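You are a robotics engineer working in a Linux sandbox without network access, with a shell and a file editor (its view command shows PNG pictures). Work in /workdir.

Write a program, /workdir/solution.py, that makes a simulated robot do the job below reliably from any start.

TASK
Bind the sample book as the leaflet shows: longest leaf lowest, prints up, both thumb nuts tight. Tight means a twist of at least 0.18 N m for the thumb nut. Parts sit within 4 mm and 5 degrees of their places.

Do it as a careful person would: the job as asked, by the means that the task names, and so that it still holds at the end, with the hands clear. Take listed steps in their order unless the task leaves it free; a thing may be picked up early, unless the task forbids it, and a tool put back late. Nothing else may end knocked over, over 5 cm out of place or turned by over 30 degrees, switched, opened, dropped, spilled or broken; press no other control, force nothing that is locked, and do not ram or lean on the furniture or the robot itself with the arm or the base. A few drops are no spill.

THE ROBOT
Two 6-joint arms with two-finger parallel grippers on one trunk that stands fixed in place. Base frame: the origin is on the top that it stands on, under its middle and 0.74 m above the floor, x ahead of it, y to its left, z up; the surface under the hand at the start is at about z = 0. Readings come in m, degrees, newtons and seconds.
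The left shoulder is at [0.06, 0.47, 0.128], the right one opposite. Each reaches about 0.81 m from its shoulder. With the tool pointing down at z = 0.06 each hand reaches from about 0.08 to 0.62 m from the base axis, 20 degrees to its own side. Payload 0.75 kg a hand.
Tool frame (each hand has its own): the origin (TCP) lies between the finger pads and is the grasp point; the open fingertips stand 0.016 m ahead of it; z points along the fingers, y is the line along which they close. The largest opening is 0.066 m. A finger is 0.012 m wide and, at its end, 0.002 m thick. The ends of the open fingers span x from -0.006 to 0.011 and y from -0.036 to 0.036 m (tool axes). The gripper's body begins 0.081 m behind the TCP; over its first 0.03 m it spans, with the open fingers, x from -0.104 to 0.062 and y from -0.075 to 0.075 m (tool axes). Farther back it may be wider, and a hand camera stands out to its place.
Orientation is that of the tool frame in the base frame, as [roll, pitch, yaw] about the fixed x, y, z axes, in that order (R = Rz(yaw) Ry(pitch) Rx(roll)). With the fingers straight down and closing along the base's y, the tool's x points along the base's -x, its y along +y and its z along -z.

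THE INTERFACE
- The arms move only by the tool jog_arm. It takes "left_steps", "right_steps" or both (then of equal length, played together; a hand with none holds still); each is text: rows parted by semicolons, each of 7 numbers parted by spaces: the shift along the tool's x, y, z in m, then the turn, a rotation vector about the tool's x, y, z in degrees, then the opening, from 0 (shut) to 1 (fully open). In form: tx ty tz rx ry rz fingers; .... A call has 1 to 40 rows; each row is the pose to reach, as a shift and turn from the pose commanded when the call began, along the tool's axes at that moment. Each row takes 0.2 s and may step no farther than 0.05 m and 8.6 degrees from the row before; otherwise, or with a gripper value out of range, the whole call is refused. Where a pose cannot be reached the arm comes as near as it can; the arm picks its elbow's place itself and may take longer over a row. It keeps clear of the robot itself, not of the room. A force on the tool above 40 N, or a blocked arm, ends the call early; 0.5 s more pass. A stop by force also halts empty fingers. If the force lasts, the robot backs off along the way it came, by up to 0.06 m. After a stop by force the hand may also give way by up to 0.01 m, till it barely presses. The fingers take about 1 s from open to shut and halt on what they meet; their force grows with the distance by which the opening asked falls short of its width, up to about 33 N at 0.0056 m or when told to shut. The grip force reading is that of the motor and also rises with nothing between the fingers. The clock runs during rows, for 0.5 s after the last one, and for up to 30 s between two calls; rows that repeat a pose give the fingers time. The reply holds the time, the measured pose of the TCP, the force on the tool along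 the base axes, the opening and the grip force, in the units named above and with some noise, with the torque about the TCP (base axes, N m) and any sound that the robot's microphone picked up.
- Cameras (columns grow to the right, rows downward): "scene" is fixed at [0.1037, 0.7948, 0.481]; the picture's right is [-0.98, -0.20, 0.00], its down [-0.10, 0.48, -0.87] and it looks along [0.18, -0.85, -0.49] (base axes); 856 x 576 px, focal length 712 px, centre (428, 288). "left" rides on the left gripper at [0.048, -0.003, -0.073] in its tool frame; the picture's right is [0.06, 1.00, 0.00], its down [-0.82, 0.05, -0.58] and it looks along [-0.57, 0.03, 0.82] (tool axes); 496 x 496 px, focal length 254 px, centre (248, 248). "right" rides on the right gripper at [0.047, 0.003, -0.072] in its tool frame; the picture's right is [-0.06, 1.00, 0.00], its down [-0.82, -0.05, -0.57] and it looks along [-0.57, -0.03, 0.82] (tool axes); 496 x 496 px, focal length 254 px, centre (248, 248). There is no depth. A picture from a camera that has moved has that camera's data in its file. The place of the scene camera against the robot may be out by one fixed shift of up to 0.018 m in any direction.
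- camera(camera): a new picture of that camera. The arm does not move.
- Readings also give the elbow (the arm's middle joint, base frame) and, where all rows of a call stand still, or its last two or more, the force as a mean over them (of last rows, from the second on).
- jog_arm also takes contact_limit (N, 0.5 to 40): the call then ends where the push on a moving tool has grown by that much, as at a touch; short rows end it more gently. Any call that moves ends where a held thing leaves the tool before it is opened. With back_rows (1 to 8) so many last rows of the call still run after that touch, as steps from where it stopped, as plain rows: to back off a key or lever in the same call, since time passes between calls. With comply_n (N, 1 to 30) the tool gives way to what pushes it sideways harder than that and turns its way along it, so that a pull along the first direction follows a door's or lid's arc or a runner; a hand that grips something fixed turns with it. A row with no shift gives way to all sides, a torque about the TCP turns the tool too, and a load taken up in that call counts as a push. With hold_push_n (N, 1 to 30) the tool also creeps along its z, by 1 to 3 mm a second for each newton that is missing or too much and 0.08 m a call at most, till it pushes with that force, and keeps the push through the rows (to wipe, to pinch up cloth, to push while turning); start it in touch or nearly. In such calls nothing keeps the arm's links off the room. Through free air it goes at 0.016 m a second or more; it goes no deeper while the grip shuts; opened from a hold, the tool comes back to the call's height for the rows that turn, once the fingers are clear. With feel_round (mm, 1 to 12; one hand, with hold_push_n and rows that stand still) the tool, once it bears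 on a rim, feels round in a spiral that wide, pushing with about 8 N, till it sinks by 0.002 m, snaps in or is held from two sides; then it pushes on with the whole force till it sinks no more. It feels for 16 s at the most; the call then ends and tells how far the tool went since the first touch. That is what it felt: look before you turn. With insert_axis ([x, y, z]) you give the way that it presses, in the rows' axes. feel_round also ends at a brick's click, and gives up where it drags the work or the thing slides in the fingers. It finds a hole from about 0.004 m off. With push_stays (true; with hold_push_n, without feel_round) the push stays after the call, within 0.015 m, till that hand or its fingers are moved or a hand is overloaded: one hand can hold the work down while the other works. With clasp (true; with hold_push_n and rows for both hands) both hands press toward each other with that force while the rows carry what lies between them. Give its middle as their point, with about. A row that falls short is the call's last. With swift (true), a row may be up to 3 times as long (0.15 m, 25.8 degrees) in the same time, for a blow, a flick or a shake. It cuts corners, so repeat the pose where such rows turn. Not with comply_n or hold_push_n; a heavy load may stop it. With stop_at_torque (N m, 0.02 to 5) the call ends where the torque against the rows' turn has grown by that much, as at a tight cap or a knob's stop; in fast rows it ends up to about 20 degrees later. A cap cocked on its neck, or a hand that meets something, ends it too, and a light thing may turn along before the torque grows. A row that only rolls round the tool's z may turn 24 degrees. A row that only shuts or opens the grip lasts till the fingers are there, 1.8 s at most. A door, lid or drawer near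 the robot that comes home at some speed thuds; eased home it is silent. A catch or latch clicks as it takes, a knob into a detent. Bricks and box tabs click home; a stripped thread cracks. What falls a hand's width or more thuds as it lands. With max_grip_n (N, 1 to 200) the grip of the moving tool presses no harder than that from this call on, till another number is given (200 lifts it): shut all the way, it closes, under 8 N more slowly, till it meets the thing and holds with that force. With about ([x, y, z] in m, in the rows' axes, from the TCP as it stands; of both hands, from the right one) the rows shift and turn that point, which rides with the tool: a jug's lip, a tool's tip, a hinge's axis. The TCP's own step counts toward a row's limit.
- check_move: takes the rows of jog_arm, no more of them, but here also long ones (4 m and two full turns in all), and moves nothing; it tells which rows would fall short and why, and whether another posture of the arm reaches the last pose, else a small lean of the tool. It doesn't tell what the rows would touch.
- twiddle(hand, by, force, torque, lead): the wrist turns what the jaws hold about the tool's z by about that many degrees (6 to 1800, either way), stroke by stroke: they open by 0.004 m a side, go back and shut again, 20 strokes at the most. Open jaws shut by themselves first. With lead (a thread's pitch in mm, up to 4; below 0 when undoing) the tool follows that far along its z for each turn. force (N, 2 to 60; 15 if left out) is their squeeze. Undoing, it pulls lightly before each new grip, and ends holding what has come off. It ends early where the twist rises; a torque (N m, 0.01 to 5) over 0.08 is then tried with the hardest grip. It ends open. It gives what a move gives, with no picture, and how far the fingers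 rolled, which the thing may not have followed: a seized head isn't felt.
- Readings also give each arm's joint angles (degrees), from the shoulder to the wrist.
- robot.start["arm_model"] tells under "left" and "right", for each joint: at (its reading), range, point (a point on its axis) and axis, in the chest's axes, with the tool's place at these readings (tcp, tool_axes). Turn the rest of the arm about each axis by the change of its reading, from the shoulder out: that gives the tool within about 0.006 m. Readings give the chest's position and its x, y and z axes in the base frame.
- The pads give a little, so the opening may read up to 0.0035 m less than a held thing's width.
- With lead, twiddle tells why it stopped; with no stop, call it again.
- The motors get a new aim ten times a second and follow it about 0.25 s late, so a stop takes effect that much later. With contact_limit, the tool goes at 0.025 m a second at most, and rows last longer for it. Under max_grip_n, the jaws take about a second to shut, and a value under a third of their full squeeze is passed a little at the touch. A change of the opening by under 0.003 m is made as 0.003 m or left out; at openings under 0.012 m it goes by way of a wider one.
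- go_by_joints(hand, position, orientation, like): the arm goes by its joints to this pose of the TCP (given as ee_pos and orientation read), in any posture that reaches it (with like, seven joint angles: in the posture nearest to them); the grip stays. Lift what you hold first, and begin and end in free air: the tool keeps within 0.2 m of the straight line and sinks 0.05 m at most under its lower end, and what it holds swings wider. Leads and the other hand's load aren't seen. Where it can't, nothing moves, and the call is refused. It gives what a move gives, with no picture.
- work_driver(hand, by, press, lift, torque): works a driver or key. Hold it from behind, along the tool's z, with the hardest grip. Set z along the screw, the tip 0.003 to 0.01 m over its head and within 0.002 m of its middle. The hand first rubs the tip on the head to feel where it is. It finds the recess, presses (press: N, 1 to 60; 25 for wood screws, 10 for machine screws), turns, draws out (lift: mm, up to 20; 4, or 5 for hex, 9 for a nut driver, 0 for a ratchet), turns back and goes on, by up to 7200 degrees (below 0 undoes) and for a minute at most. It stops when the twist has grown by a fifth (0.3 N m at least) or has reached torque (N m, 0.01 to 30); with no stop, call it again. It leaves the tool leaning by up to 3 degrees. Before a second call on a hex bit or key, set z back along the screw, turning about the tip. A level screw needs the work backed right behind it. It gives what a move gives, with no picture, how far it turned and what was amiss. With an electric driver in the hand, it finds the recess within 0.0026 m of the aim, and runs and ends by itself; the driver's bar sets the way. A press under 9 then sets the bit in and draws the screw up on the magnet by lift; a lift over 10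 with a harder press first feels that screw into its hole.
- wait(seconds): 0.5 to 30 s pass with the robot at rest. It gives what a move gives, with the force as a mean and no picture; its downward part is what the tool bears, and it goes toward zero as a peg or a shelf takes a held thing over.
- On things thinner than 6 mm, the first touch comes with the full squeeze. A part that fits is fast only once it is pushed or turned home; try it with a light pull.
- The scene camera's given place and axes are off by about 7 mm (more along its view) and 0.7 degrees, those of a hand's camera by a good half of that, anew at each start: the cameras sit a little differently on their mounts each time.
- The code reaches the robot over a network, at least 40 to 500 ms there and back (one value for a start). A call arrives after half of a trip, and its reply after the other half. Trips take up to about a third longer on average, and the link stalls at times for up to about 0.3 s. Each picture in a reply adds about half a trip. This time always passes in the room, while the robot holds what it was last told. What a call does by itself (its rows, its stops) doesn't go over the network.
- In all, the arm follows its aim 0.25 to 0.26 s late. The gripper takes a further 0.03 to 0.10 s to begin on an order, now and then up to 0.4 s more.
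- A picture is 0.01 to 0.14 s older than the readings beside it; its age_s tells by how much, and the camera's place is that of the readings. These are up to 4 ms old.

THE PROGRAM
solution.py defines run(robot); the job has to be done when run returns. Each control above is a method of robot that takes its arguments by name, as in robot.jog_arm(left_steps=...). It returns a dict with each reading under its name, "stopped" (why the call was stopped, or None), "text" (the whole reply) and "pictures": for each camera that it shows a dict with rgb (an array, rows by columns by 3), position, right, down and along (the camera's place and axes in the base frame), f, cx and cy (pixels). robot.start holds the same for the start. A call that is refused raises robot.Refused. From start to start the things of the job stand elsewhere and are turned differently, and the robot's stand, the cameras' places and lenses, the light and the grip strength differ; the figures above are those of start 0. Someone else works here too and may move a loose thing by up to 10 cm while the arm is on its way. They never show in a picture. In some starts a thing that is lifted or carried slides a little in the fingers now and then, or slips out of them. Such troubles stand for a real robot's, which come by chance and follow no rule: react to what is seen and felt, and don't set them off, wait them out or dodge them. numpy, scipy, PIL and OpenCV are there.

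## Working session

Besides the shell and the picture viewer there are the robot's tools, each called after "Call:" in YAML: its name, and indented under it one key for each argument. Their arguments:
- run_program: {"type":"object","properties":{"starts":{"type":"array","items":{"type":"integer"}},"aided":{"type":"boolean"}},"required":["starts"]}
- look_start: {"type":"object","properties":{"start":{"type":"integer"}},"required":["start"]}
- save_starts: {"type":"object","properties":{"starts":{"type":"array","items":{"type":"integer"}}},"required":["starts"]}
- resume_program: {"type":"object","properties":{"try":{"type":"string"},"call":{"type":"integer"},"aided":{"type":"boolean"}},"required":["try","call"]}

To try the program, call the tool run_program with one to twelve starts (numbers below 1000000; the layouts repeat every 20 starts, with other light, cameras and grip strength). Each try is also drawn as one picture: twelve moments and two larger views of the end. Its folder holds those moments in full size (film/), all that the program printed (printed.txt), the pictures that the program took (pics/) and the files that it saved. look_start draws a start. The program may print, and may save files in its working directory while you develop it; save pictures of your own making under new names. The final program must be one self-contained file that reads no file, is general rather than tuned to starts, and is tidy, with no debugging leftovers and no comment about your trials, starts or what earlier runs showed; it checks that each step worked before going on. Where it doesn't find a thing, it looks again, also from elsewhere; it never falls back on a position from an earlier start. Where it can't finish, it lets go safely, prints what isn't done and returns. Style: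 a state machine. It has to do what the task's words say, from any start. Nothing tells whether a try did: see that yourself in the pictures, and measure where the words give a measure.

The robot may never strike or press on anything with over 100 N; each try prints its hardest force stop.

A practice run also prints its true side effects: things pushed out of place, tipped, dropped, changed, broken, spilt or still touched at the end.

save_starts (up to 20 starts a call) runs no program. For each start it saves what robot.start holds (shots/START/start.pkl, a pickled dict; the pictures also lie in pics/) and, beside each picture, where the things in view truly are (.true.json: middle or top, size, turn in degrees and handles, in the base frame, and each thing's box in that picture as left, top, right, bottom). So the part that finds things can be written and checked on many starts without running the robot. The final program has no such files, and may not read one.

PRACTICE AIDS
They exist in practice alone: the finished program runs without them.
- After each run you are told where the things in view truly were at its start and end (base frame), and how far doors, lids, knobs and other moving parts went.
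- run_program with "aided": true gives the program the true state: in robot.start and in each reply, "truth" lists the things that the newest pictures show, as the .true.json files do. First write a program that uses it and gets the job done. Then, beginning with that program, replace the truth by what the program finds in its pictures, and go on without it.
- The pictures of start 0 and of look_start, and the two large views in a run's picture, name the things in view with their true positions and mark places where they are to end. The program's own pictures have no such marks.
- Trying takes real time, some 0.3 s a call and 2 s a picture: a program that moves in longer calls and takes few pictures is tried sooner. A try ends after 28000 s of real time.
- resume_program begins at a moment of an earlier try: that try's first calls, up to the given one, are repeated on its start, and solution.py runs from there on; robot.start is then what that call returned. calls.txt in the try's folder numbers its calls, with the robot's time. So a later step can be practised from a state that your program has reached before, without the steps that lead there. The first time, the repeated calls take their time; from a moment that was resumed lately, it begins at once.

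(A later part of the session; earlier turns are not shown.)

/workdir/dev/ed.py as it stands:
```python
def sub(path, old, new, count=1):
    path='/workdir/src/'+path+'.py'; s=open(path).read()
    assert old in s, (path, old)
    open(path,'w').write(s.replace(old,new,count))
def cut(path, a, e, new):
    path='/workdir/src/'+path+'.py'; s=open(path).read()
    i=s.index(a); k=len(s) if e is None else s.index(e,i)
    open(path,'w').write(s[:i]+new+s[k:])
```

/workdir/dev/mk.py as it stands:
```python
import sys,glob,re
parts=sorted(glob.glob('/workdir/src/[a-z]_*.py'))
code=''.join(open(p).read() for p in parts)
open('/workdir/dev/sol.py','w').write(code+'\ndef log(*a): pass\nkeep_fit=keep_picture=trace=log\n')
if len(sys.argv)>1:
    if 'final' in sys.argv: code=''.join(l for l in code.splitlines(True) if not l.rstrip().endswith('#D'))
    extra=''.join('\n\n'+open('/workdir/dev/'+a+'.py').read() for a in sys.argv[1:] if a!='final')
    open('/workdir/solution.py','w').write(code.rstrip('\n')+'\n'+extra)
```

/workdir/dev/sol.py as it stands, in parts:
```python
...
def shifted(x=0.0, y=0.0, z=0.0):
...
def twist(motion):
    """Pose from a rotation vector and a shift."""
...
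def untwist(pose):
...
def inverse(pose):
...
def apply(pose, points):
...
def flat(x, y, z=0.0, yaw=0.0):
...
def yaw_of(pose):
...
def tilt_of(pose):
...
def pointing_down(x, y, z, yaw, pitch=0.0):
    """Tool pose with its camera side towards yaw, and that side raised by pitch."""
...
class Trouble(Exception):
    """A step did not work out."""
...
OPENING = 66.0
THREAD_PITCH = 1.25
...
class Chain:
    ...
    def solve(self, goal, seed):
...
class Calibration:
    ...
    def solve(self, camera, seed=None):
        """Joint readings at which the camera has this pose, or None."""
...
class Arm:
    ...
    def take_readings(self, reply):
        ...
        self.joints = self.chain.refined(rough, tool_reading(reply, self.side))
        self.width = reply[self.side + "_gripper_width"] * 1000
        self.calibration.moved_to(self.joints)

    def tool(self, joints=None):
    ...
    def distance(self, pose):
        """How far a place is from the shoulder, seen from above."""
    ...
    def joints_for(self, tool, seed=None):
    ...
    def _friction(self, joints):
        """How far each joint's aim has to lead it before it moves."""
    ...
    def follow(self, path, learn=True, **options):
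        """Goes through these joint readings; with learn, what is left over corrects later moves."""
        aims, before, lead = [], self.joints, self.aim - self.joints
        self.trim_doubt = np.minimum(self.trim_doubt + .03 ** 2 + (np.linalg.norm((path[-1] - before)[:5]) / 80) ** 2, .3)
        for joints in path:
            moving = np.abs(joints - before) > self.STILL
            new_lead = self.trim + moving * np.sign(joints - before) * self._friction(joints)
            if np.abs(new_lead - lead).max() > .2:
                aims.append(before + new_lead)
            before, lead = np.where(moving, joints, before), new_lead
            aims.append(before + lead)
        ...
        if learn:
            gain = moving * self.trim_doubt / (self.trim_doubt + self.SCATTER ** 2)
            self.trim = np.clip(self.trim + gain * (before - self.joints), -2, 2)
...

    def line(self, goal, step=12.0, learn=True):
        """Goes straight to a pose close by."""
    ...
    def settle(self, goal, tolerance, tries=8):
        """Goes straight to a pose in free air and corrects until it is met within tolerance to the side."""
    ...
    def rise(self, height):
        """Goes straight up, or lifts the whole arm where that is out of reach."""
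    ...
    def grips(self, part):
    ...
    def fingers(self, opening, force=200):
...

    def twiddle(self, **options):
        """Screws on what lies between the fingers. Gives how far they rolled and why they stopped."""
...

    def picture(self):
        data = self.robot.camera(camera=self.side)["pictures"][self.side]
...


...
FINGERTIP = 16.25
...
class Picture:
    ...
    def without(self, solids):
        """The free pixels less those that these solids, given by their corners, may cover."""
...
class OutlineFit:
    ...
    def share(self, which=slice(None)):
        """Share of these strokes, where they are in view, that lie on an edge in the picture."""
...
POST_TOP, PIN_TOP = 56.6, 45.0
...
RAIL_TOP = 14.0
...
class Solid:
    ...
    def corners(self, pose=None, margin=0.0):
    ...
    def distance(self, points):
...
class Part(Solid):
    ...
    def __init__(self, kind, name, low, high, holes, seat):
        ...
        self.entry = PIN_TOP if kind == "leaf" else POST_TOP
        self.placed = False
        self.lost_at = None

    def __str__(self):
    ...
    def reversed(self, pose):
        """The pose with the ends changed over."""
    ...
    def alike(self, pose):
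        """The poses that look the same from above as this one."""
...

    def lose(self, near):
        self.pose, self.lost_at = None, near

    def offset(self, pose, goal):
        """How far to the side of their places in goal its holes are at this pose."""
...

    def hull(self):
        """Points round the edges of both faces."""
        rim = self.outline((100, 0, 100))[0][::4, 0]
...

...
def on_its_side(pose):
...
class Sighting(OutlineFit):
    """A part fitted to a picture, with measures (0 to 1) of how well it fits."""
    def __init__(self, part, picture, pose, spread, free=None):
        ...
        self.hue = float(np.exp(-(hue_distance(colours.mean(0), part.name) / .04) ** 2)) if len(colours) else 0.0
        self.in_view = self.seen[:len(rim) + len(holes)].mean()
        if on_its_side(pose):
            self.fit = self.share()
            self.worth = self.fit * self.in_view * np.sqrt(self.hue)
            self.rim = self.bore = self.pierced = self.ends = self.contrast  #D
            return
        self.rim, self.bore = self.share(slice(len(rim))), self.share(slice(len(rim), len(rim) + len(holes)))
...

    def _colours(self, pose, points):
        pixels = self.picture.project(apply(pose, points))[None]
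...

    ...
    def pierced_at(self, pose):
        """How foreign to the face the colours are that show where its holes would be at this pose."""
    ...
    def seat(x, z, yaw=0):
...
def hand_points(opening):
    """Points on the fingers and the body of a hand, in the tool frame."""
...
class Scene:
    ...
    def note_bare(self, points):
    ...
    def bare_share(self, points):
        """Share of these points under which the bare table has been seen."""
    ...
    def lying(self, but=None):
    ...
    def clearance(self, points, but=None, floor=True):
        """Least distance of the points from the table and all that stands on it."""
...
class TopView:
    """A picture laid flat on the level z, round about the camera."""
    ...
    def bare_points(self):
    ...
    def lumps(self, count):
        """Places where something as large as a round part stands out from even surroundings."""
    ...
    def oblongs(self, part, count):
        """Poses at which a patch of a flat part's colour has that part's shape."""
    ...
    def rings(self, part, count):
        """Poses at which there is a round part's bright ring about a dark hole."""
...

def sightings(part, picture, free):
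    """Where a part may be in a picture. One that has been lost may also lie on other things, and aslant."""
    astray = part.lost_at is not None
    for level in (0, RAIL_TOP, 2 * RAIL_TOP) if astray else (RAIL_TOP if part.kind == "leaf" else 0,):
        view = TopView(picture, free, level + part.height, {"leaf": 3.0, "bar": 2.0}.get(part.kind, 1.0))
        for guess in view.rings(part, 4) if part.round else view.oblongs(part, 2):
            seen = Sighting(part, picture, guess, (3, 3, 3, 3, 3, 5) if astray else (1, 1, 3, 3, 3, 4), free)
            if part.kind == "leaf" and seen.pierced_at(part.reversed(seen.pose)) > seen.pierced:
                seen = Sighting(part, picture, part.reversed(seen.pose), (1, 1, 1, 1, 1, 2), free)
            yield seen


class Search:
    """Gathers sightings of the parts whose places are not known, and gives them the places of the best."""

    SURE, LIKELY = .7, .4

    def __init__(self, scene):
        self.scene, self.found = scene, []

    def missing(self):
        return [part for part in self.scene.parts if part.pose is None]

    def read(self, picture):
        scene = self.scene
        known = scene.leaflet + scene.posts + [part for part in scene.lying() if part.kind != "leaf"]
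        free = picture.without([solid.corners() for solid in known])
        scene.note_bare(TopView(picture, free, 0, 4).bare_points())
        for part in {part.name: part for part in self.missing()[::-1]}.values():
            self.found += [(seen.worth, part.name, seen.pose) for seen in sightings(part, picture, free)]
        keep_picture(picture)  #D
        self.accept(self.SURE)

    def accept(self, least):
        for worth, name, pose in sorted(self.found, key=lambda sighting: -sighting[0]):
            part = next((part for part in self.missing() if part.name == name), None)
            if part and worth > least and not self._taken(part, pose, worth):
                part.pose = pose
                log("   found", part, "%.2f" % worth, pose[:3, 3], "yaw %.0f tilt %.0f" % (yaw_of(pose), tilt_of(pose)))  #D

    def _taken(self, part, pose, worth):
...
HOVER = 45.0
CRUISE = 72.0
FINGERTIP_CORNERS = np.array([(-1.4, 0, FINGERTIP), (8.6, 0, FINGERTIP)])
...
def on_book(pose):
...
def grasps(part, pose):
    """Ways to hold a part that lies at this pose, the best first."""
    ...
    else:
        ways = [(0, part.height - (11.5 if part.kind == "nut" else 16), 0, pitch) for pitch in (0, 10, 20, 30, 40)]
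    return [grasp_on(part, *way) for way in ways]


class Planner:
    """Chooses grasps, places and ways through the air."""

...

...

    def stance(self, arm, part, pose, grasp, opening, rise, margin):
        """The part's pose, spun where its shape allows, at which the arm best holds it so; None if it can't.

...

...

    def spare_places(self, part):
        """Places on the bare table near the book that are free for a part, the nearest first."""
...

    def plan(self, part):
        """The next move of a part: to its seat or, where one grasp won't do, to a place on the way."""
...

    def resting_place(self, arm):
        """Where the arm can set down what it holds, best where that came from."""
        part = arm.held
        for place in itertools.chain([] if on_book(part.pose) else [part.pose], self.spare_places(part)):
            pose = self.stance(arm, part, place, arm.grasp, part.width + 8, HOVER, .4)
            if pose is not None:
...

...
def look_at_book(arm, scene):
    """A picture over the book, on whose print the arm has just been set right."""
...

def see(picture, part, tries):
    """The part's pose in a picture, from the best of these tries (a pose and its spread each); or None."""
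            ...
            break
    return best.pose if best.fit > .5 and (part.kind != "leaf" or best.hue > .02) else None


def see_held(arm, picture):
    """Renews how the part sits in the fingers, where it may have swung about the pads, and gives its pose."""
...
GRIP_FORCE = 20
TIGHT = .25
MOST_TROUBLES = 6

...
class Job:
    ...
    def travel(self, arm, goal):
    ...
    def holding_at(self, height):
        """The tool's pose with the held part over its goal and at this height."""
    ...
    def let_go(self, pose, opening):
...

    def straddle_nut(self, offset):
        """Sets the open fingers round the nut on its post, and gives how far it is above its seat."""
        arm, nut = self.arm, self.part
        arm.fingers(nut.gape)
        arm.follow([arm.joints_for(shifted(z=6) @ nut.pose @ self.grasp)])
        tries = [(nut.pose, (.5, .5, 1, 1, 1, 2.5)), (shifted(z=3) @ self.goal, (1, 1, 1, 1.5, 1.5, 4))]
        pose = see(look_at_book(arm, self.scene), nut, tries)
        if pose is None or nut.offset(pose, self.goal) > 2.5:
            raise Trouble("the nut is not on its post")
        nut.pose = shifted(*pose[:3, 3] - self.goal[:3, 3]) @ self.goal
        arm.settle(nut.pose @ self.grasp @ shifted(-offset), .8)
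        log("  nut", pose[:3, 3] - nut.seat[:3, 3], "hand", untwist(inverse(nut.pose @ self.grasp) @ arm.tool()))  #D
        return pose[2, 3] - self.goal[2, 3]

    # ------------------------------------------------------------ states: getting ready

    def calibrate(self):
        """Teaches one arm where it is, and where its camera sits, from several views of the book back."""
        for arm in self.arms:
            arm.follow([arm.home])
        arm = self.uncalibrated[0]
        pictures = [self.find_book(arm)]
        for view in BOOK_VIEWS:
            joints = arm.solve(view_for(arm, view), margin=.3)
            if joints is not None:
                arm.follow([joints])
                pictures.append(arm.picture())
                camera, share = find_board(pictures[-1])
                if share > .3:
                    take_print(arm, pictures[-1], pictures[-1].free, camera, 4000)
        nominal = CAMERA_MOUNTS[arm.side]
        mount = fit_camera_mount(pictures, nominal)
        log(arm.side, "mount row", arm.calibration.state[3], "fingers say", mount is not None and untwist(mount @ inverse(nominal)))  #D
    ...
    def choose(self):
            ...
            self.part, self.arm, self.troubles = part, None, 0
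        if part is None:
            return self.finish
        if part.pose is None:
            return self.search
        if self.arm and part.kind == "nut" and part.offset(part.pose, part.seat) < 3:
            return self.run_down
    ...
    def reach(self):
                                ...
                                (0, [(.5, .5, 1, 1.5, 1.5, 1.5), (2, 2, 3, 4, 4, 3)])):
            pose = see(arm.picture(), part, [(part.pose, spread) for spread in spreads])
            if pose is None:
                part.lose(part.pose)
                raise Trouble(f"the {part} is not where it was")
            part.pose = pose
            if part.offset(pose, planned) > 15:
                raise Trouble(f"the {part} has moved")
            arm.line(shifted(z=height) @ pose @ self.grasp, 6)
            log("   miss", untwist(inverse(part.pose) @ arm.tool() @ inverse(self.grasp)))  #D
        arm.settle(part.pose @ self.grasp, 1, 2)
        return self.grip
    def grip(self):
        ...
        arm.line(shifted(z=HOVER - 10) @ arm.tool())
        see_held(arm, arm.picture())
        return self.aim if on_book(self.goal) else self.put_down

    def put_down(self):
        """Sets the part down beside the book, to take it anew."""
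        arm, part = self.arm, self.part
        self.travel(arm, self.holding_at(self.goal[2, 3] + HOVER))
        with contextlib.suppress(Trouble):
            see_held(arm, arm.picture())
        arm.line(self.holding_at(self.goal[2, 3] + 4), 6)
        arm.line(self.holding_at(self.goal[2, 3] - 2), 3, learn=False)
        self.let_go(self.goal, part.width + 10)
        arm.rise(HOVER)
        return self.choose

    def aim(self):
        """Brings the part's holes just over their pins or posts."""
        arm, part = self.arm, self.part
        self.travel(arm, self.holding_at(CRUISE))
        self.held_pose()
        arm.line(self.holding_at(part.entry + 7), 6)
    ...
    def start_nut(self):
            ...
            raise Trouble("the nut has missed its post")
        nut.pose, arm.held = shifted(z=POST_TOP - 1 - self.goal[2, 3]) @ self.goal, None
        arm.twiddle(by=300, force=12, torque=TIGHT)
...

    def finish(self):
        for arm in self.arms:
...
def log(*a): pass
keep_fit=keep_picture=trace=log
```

View /workdir/pics/a.png

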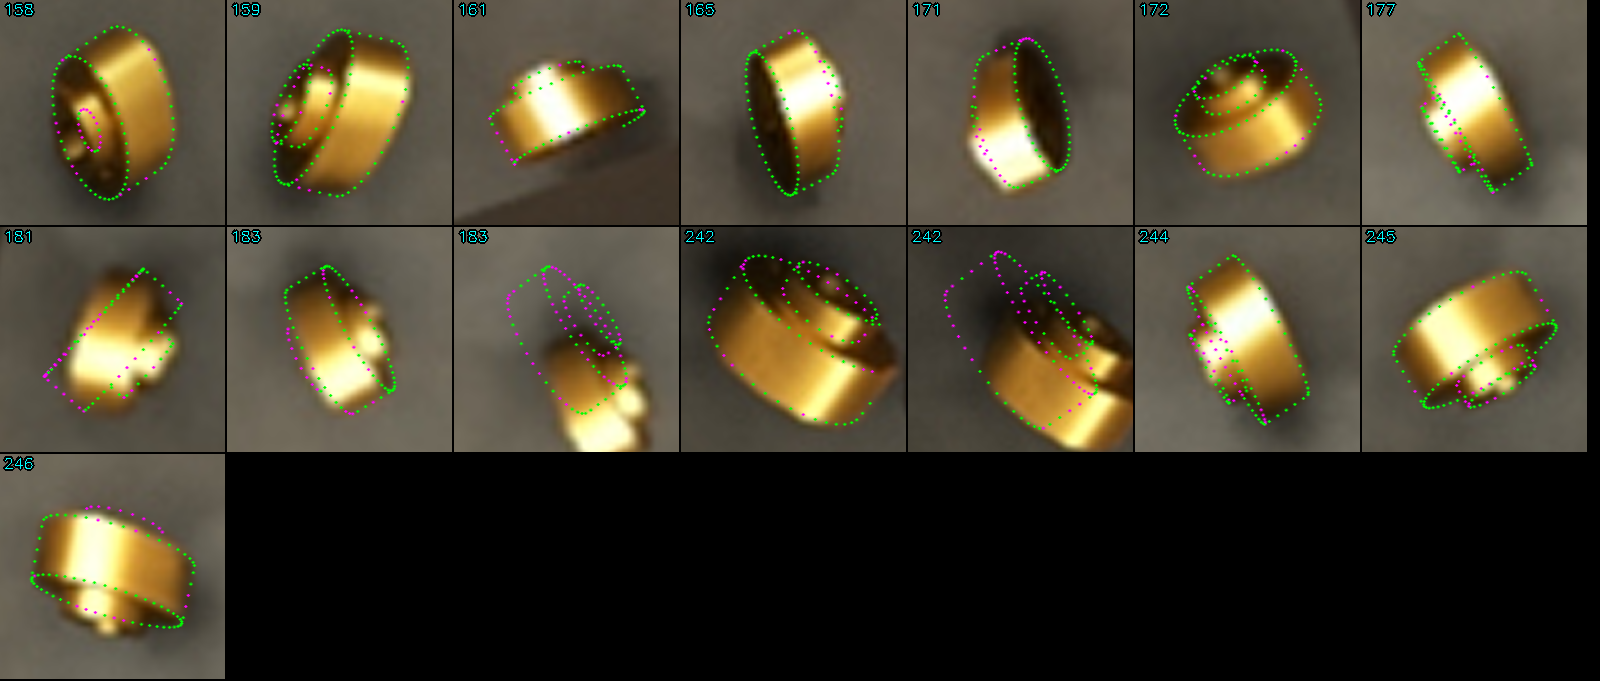

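```bash
cd /workdir/dev; export OMP_NUM_THREADS=1 OPENBLAS_NUM_THREADS=1; python3 - <<'E'
from ed import *
# ---- parts and sightings
sub('e_scene','''    def hull(self):
        levels =''','''    def toppled(self, pose):
        return tilt_of(pose) > 50

    def turned_over(self, pose):
        """The pose in the same place with the hub at the other end."""
        middle = (self.height + self.hub * on_its_side(pose)) / 2
        return pose @ twist([180, 0, 0, 0, 0, 2 * middle])

    def hull(self):
        levels =''')
sub('e_scene','''    def lose(self, near):''','''    def toppled(self, pose):
        return False

    def lose(self, near):''')
sub('e_scene','''        self.in_view = self.seen[:len(rim) + len(holes)].mean()
        if on_its_side(pose):
            self.fit = self.share()
            self.worth = self.fit * self.in_view * np.sqrt(self.hue)
''','''        self.in_view = self.seen[:len(rim) + len(holes)].mean()
        self.evidence = self.hit.sum() - (self.seen & ~self.hit).sum()
        if on_its_side(pose):
            self.fit = self.share()
            self.worth = self.fit ** 2 * self.in_view * np.sqrt(self.hue)
''')
sub('e_scene','''    def _colours(self, pose, points):''','''    def either_way_up(self):
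        """This sighting of a part with a hub, or one of it turned over where that explains more edges."""
        both = (self.pose, self.part.turned_over(self.pose))
        fits = [Sighting(self.part, self.picture, pose, (1, 1, 2, 1.5, 1.5, 2), self.free) for pose in both]
        return max(self, *fits, key=lambda seen: seen.evidence)

    def _colours(self, pose, points):''')
sub('e_scene','''        self.placed = False
        self.lost_at = None
''','''        self.placed = False
        self.lost_at, self.missed_at = None, []
''')
cut('f_find','def sightings(part',None,'''def sightings(part, picture, free):
    """Where a part may be in a picture. One that has been lost may also lie on other things, aslant or toppled."""
    astray = part.lost_at is not None
    spread = (3, 3, 3, 3, 3, 5) if astray else (1, 1, 3, 3, 3, 4)
    for level in (0, RAIL_TOP, 2 * RAIL_TOP) if astray else (RAIL_TOP if part.kind == "leaf" else 0,):
        view = TopView(picture, free, level + part.height, {"leaf": 3.0, "bar": 2.0}.get(part.kind, 1.0))
        for guess in view.rings(part, 4) if part.round else view.oblongs(part, 2):
            seen = Sighting(part, picture, guess, spread, free)
            if part.kind == "leaf" and seen.pierced_at(part.reversed(seen.pose)) > seen.pierced:
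                seen = Sighting(part, picture, part.reversed(seen.pose), (1, 1, 1, 1, 1, 2), free)
            yield seen.either_way_up() if astray and part.kind == "nut" and seen.worth > .3 else seen
        if astray and part.round and level <= RAIL_TOP:
            for place in TopView(picture, free, level + part.radius, 1.5).lumps(3):
                guesses = [flat(*place, yaw) @ twist([0, 90, 0, 0, 0, 0]) @ shifted(z=-(part.height + part.hub) / 2)
                           for yaw in range(0, 180, 30)]
                seen = max((Sighting(part, picture, guess, (1.5, 1.5, 4, 2.5, 2.5, 3), free) for guess in guesses),
                           key=lambda seen: seen.worth)
                yield seen.either_way_up()


class Search:
    """Gathers sightings of the parts whose places are not known, and gives them the places of the best."""

    SURE, LIKELY = .7, .4

    def __init__(self, scene):
        self.scene, self.found = scene, []
        self.sought = self.missing()

    def missing(self):
        return [part for part in self.scene.parts if part.pose is None]

    def read(self, picture):
        scene = self.scene
        known = scene.leaflet + scene.posts + [part for part in scene.lying() if part.kind != "leaf"]
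        free = picture.without([solid.corners() for solid in known])
        scene.note_bare(TopView(picture, free, 0, 4).bare_points())
        for part in {part.name: part for part in self.missing()[::-1]}.values():
            self.found += [(seen.worth * self._credit(part, seen.pose), part.name, seen.pose)
                           for seen in sightings(part, picture, free)]
        keep_picture(picture)  #D
        self.accept(self.SURE)

    def _credit(self, part, pose):
        """Less for a place at which a closer look has failed, and for a toppled part off the bare table."""
        missed = any(part.offset(pose, place) < 10 for place in part.missed_at)
        raised = part.toppled(pose) and self.scene.bare_share(apply(pose, part.hull())) < .5
        return .6 ** missed * .8 ** raised

    def accept(self, least):
        """Shares out the sightings anew, the best first."""
        for part in self.sought:
            part.pose = None
        for worth, name, pose in sorted(self.found, key=lambda sighting: -sighting[0]):
            part = next((part for part in self.missing() if part.name == name), None)
            if part and worth > least and not self._taken(part, pose, worth):
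                part.pose = pose
                if least < self.SURE or len(self.sought) == 1: log("   found", part, "%.2f" % worth, pose[:3, 3], "yaw %.0f tilt %.0f" % (yaw_of(pose), tilt_of(pose)))  #D

    def _taken(self, part, pose, worth):
        """Whether the sighting is rather one of another part that lies there."""
        x, y, _ = apply(pose, part.middle)
        may_lie_on_top = part.lost_at is not None and worth > self.SURE
        for other in self.scene.lying():
            if other.distance(np.array([x, y, apply(other.pose, other.middle)[2]])) < 4:
                same = (other.round and part.round) or (other.kind == part.kind and part.offset(pose, other.pose) < 8)
                if same or not may_lie_on_top:
                    return True
        return False


''')
# ---- planning
sub('g_plan',"ways = [(0, part.height - (11.5 if part.kind == \"nut\" else 16), 0, pitch) for pitch in (0, 10, 20, 30, 40)]","ways = [(0, 5 if part.kind == \"nut\" else 9, 0, pitch) for pitch in (0, 10, 20, 30, 40)]")
sub('g_plan','''class Planner:''','''def righting_grasps(part):
    """Ways to hold a toppled part, each with the pose over the origin from which it falls into a better one.

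    The hand takes the part at one pitch and sets it down at another. A nut that lies upside down is put
    on its edge first.
    """
    pose = part.pose
    turn, left_over = (70, 25) if part.kind == "collar" else (50, 45) if on_its_side(pose) else (82, 105)
    centre = apply(pose, (0, 0, (part.hub + part.height) / 2))
    floor = apply(pose, part.hull())[:, 2].min()
    bearing = np.degrees(np.arctan2(pose[1, 2], pose[0, 2]))
    for mean, way, yaw in itertools.product((1, 6, -4, 11, -9, 17, -15), (-1, 1), (bearing, bearing + 180)):
        first, second = mean - way * turn / 2, mean + way * turn / 2
        tool = pointing_down(*centre, yaw, first) @ shifted(-3.5, 0, 6 - FINGERTIP)
        tool = shifted(z=max(0, floor + 1.5 - apply(tool, FINGERTIP_CORNERS)[:, 2].min())) @ tool
        grasp = inverse(pose) @ tool
        goal = pointing_down(0, 0, 0, 0, second) @ inverse(grasp)
        lowest = min(apply(goal, part.hull())[:, 2].min(), apply(goal @ grasp, FINGERTIP_CORNERS)[:, 2].min() - 1)
        tilt = tilt_of(goal) if part.hub else min(tilt_of(goal), 180 - tilt_of(goal))
        if tilt < left_over and max(abs(first), abs(second)) < 43:
            yield grasp, shifted(z=2 - lowest) @ goal


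class Planner:''')
cut('g_plan','    def stance(self','    def spare_places(self','''    def stance(self, arm, part, poses, grasp, opening, rise, margin):
        """Of these poses of a part, the one at which the arm best holds it so; None if it can't.

        With a margin under 1 the joints go nearer to their ends, and the fingertips may brush other things.
        """
        hand, best = hand_points(opening), (-np.inf, None)
        for pose in poses:
            tool = pose @ grasp
            points = apply(tool, hand)
            room = min(points[hand[:, 2] < -50, 2].min() - 4,
                       *(self.scene.clearance(points + [0, 0, z], part, floor=False) for z in (0, 10, rise)))
            low = arm.solve(tool, margin=margin) if room > 8 * margin - 5.5 else None
            if low is not None and arm.solve(shifted(z=rise) @ tool, low, margin) is not None:
                merit = min(room, 12) + 6 * self.scene.bare_share(points[hand[:, 2] > 0]) - abs(low[5]) / 40
                best = max(best, (merit, pose), key=lambda option: option[0])
        return best[1]

    def move(self, part, start, goal, margin):
        """Arm, grasp and the part's poses at both ends for one move, or None."""
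        arms = sorted(self.arms, key=lambda arm: sum(arm.distance(pose) for pose in (start, goal)))
        upright = part.kind == "nut" and goal is part.seat
        above = shifted(z=6 if part.kind == "leaf" else 0)
        for grasp, arm in itertools.product(grasps(part, start)[:1 if upright else None], arms):
            if max(arm.distance(start), arm.distance(goal)) < 800:
                here = self.stance(arm, part, part.alike(start), grasp, part.gape, HOVER, margin)
                if here is not None:
                    there = self.stance(arm, part, part.alike(above @ goal), grasp, part.width + 8,
                                        CRUISE - goal[2, 3], margin)
                    if there is not None:
                        return arm, grasp, here, inverse(above) @ there
        return None

    def righting_move(self, part, margin):
        """The same for a move that sets a toppled part upright, or nearer to it."""
        arms = sorted(self.arms, key=lambda arm: arm.distance(part.pose))
        for (grasp, goal), arm in itertools.product(righting_grasps(part), arms):
            here = self.stance(arm, part, part.alike(part.pose), grasp, part.gape, HOVER, margin)
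            for place in itertools.islice(self.spare_places(part), 0 if here is None else 8):
                goals = [place @ flat(0, 0, 0, yaw) @ goal for yaw in range(0, 360, 20)]
                there = self.stance(arm, part, goals, grasp, part.width + 10, HOVER, margin)
                if there is not None:
                    return arm, grasp, here, there
        return None

''')
cut('g_plan','    def plan(self','    def resting_place(self','''    def upright_move(self, part, margin):
        """The move of a part to its seat or, where one grasp won't do, to a place on the way."""
        direct = self.move(part, part.pose, part.seat, margin)
        for place in itertools.islice(self.spare_places(part), 0 if direct else 40):
            first = self.move(part, place, part.seat, margin) and self.move(part, part.pose, place, margin)
            if first:
                return first
        return direct

    def plan(self, part):
        """The next move of a part, with as much room as can be had."""
        for margin in (1, .75, .4):
            move = (self.righting_move if part.toppled(part.pose) else self.upright_move)(part, margin)
            if move:
                return move
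        raise Trouble(f"no hand can bring the {part}")

    def roll_range(self, arm):
        """The angles between which the wrist can roll, from where it is, with the hand's body clear."""
        hand = hand_points(OPENING)
        body, ends = hand[hand[:, 2] < -50], []
        for step in np.outer((-5, 5), np.eye(6)[5]):
            joints = arm.joints
            while abs(joints + step)[5] < 150 and self.scene.clearance(apply(arm.tool(joints + step), body)) > 6:
                joints = joints + step
            ends.append(joints[5])
        return ends

''')
sub('g_plan','''        for place in itertools.chain([] if on_book(part.pose) else [part.pose], self.spare_places(part)):
            pose = self.stance(arm, part, place, arm.grasp, part.width + 8, HOVER, .4)''','''        for place in itertools.chain([] if on_book(part.pose) else [part.pose], self.spare_places(part)):
            pose = self.stance(arm, part, part.alike(place), arm.grasp, part.width + 8, HOVER, .4)''')
# ---- arm
cut('b_arm','    def twiddle(self','    def picture(self','''    def roll(self, angle, step=7.5, sink=0.0, torque=None):
        """Rolls the wrist to an angle while the hand sinks by so much. Tells whether the torque stopped it first."""
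        change = np.array([0, np.degrees(sink / self.distance(self.tool())), 0, 0, 0, angle - self.joints[5]])
        path = np.linspace(self.joints, self.joints + change, 2 + int(abs(change[5]) / step))[1:]
        try:
            self.follow(path, learn=False, **{"stop_at_torque": torque} if torque else {})
        except Trouble as trouble:
            log("   roll", trouble)  #D
            if "torque" not in str(trouble):
                raise
            return True
        return False

''')
sub('b_arm',"            moving = np.abs(joints - before) > self.STILL\n            new_lead = self.trim + moving * np.sign(joints - before) * self._friction(joints)\n",
"            moving = np.abs(joints - before) > self.STILL\n            way = np.where(moving, np.sign(joints - before), way)\n            new_lead = self.trim + way * self._friction(joints)\n")
sub('b_arm',"aims, before, lead = [], self.joints, self.aim - self.joints","aims, before, lead, way = [], self.joints, self.aim - self.joints, 0")
sub('b_arm',"gain = moving * self.trim_doubt","gain = abs(way) * self.trim_doubt")
sub('b_arm','''        self.width = reply[self.side + "_gripper_width"] * 1000
''','''        self.width = reply[self.side + "_gripper_width"] * 1000
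        self.torque = reply[self.side + "_wrist_torque"][2]
''')
# ---- job
cut('i_job','    def straddle_nut(self','    # ------------------------------------------------------------ states: getting ready','''    def straddle_nut(self, offset):
        """Sets the open fingers round the nut on its post, and gives how far it is above its seat."""
        arm, nut = self.arm, self.part
        arm.fingers(nut.gape)
        if (arm.tool() @ inverse(self.grasp))[2, 3] < self.goal[2, 3] - 2:
            arm.rise(6)
        above = shifted(z=2) @ nut.pose @ self.grasp
        arm.roll(arm.joints_for(above)[5])
        arm.settle(above, 4, 2)
        tries = [(nut.pose, (.5, .5, 1, 1, 1, 2)), (shifted(z=3) @ self.goal, (1, 1, 1, 1.5, 1.5, 4))]
        pose = see(look_at_book(arm, self.scene), nut, tries)
        if pose is None or nut.offset(pose, self.goal) > 2.5:
            raise Trouble("the nut is not on its post")
        nut.pose = shifted(*pose[:3, 3] - self.goal[:3, 3]) @ self.goal
        arm.settle(shifted(z=.5) @ nut.pose @ self.grasp @ shifted(-offset), 1)
        log("  nut", pose[:3, 3] - nut.seat[:3, 3], "hand", untwist(inverse(nut.pose @ self.grasp) @ arm.tool()))  #D
        return pose[2, 3] - self.goal[2, 3]

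    def spin_nut(self):
        """Gives the nut one long stroke of the wrist, and tells whether it met resistance."""
        arm, nut = self.arm, self.part
        first, last = self.planner.roll_range(arm)
        arm.roll(first)
        arm.fingers(0, GRIP_FORCE)
        if not arm.grips(nut):
            raise Trouble("the nut was not gripped")
        resisted = arm.roll(last, sink=THREAD_PITCH + .5, torque=SNUG)
        nut.pose = shifted(z=(first - arm.joints[5]) / 360 * THREAD_PITCH) @ nut.pose
        log("   spun %.0f..%.0f of %.0f torque %.2f w %.1f" % (first, arm.joints[5], last, arm.torque, arm.width), (arm.tool() - nut.pose @ self.grasp)[:3, 3])  #D
        return resisted

''')
cut('i_job','        nut.pose, arm.held = shifted(z=POST_TOP - 1','    def finish(self)','''        nut.pose, arm.held = shifted(z=POST_TOP - self.goal[2, 3]) @ self.goal, None
        self.spin_nut()
        return self.run_down

    def run_down(self):
        """Spins the nut down its post until it meets the bar."""
        resisted = False
        for _ in range(16):
            if self.straddle_nut(.5) < 2.5 and resisted:
                return self.tighten
            resisted = self.spin_nut()
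        raise Trouble("the nut does not run down")

    def tighten(self):
        """Turns the nut slowly with the hardest grip until it bears the twist."""
        arm, nut = self.arm, self.part
        for _ in range(4):
            self.straddle_nut(2)
            first, last = self.planner.roll_range(arm)
            arm.roll(min(max(first, last - 90), arm.joints[5]))
            arm.fingers(0)
            start = arm.joints[5]
            resisted = arm.roll(min(last, start + 90), step=2.5, torque=TIGHT)
            log("   tightened %.1f torque %.2f w %.1f" % (arm.joints[5] - start, arm.torque, arm.width), resisted, (arm.tool() - nut.pose @ self.grasp)[:3, 3])  #D
            if resisted and arm.grips(nut) and (arm.tool() @ inverse(self.grasp))[2, 3] > self.goal[2, 3] - 3:
                arm.fingers(nut.gape)
                arm.rise(30)
                nut.placed = True
                return self.choose
        raise Trouble("the nut does not get tight")

''')
sub('i_job',"TIGHT = .25\n","SNUG, TIGHT = .1, .26  # twists in N m, beyond the wrist's own friction\n")
sub('i_job','''            pose = see(arm.picture(), part, [(part.pose, spread) for spread in spreads])
            if pose is None:
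                part.lose(part.pose)
                raise Trouble(f"the {part} is not where it was")
            part.pose = pose
            if part.offset(pose, planned) > 15:
''','''            pose = see(arm.picture(), part, [(part.pose, spread) for spread in spreads],
                       either_way_up=part.kind == "nut" and part.lost_at is not None and height > 0)
            if pose is None:
                part.missed_at.append(part.pose)
                part.lose(part.pose)
                raise Trouble(f"the {part} is not where it was")
            part.pose = pose
            if part.offset(pose, planned) > 15 or tilt_of(inverse(planned) @ pose) > 25:
''')
sub('i_job','''        see_held(arm, arm.picture())
        return self.aim if on_book''','''        if part.toppled(part.pose):
            return self.set_upright
        see_held(arm, arm.picture())
        return self.aim if on_book''')
cut('i_job','    def put_down(self)','    def aim(self)','''    def put_down(self):
        """Sets the part down beside the book, to take it anew."""
        self.travel(self.arm, self.holding_at(self.goal[2, 3] + HOVER))
        with contextlib.suppress(Trouble):
            see_held(self.arm, self.arm.picture())
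        self.set_on_table()
        return self.choose

    def set_upright(self):
        """Tilts a toppled part up and lets it settle on the table, where it has to be found anew."""
        self.travel(self.arm, self.holding_at(self.goal[2, 3] + HOVER))
        self.set_on_table()
        self.part.lose(self.goal)
        self.troubles += 1
        return self.choose

''')
sub('i_job','''    def straddle_nut(self''','''    def set_on_table(self):
        self.arm.line(self.holding_at(self.goal[2, 3] + 4), 6)
        self.arm.line(self.holding_at(self.goal[2, 3] - 2), 3, learn=False)
        self.let_go(self.goal, self.part.width + 10)
        self.arm.rise(HOVER)

    def straddle_nut(self''')
sub('i_job','''        if part is None:
            return self.finish
''','''        if part is None:
            return self.finish
        if self.troubles > MOST_TROUBLES:
            return self.give_up
''')
sub('i_job','MOST_TROUBLES = 6','MOST_TROUBLES = 9')
sub('i_job',"arm.settle(part.pose @ self.grasp, 1, 2)","arm.settle(part.pose @ self.grasp, 1.2, 3)")
sub('i_job',"if self.arm and part.kind == \"nut\" and part.offset(part.pose, part.seat) < 3:","if self.arm and part.kind == \"nut\" and part.offset(part.pose, part.seat) < 3 and not part.toppled(part.pose):")
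sub('h_look','def see(picture, part, tries):','def see(picture, part, tries, either_way_up=False):')
sub('h_look','''            break
    return best.pose''','''            break
    if either_way_up:
        best = best.either_way_up()
        log("   either", keep_fit(best), best.evidence, "%.2f" % best.fit, "tilt %.0f" % tilt_of(best.pose))  #D
    return best.pose''')
E
python3 mk.py; cat w1.py; python3 -c "import sol"
```

```text
# offline planning test
from ut import *
import json
class R: pass
def truth_parts(job,T,O):
    free=list(job.scene.parts)
    for t in T:
        for p in free:
            if p.name in t['name'].split():
                p.pose=true_pose(t,O); free.remove(p); break
        if 'leaflet' in t['name']:
            c=np.array(t['centre'])*1e3-O
            job.scene.leaflet=[Solid(flat(c[0],c[1],0,t['yaw']+90)@shifted(-t['size'][1]*500)@twist([0,32,0,0,0,0]),(0,-215,0),(150,215,320))]
def setup(st):
    r=R(); r.start=pickle.load(open(f'../shots/{st}/start.pkl','rb')); T={}
    for f in glob.glob(f'../shots/{st}/pics/*.true.json'):
        for t in json.load(open(f))['things']: T[(t['name'],tuple(t['centre']))]=t
    T=list(T.values()); B=[t for t in T if t['name']=='sample book back']
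    O=np.array(B[0]['centre'])*1e3 if B else np.array([205,-70,0.]); O[2]=0
    job=Job(r); truth_parts(job,T,O)
    for a in job.arms: a.calibration.state[0,3:]=-O
    job.scene.trunk=[Solid(job.arms[0].calibration.base,(-r,-r,0),(r,r,t),True) for r,t in((48,70),(33,900))]; job.scene.bare[:,150-26:150+27]=True
    return job,O
if __name__=='__main__':
  for st in map(int,sys.argv[1:]):
    job,O=setup(st); t0=time.time(); msg=''
    for p in job.scene.parts:
        if p.pose is None: msg+=' ?'; p.pose=p.seat; continue
        msg+=' '+p.name[:2]+':'
        for k in range(3):
            try: arm,g,here,there=job.planner.plan(p)
            except Trouble as e: msg+='FAIL'+str(p.pose[:2,3]+O[:2]); p.pose=p.seat; break
            tight=any(arm.solve(shifted(z=z)@q@g,margin=1) is None for q,z in((here,0),(here,45),(there,6),(there,72-there[2,3])))
            msg+='%s%s%d%s'%(arm.side[0],"'" if abs(yaw_of(g))>90 else '',round(180-tilt_of(g)),'!'*tight); p.pose=there
            if there[2,3]>5: break
    print(st,O[:2],msg,'%.0fs'%(time.time()-t0),flush=True)
```

```bash
cd /workdir; ls; ls dev src; wc -l src/*.py; cat dev/mk.py
```

```text
dev
pics
runs
shots
solution.py
src
start0
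tab.py
dev:
a1.py
base.py
c1.py
c2.py
calls.py
d1.py
data1.pkl
dump.py
e1.py
e2.py
e3.py
ed.py
f.py
fr.pkl
fr.py
fr2.py
g1.py
g2.py
g3.py
g4.py
k1.py
lat.pkl
lat.py
mk.py
mont.py
mounts.pkl
p1.py
p2.py
plot.py
r1.py
s1.py
s2.py
s2_0.pkl
s2_1.pkl
s3.py
s4.py
shim.py
sol.py
sol018.py
src018
st.py
sv.py
t1.py
t2.py
t3.py
t4.py
t5.py
t6.py
t7.py
t8.py
tab2.py
u1.py
u2.py
u3.py
u4.py
ut.py
v1.py
v2.py
v3.py
v4.pkl
v4.py
v5.py
v6.py
v7.py
vis.py
w1.py
x1.py
x2.py
x3.py
x4.py
x5.py
x6.py
x7.py
x8.py
z1.py
zoom.py

src:
a_head.py
b_arm.py
c_vision.py
d_outline.py
e_scene.py
f_find.py
g_plan.py
h_look.py
i_job.py
   86 src/a_head.py
  310 src/b_arm.py
  208 src/c_vision.py
  126 src/d_outline.py
  281 src/e_scene.py
  186 src/f_find.py
  184 src/g_plan.py
   64 src/h_look.py
  389 src/i_job.py
 1834 total
import sys,glob,re
parts=sorted(glob.glob('/workdir/src/[a-z]_*.py'))
code=''.join(open(p).read() for p in parts)
open('/workdir/dev/sol.py','w').write(code+'\ndef log(*a): pass\nkeep_fit=keep_picture=trace=log\n')
if len(sys.argv)>1:
    if 'final' in sys.argv: code=''.join(l for l in code.splitlines(True) if not l.rstrip().endswith('#D'))
    extra=''.join('\n\n'+open('/workdir/dev/'+a+'.py').read() for a in sys.argv[1:] if a!='final')
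    open('/workdir/solution.py','w').write(code.rstrip('\n')+'\n'+extra)
```

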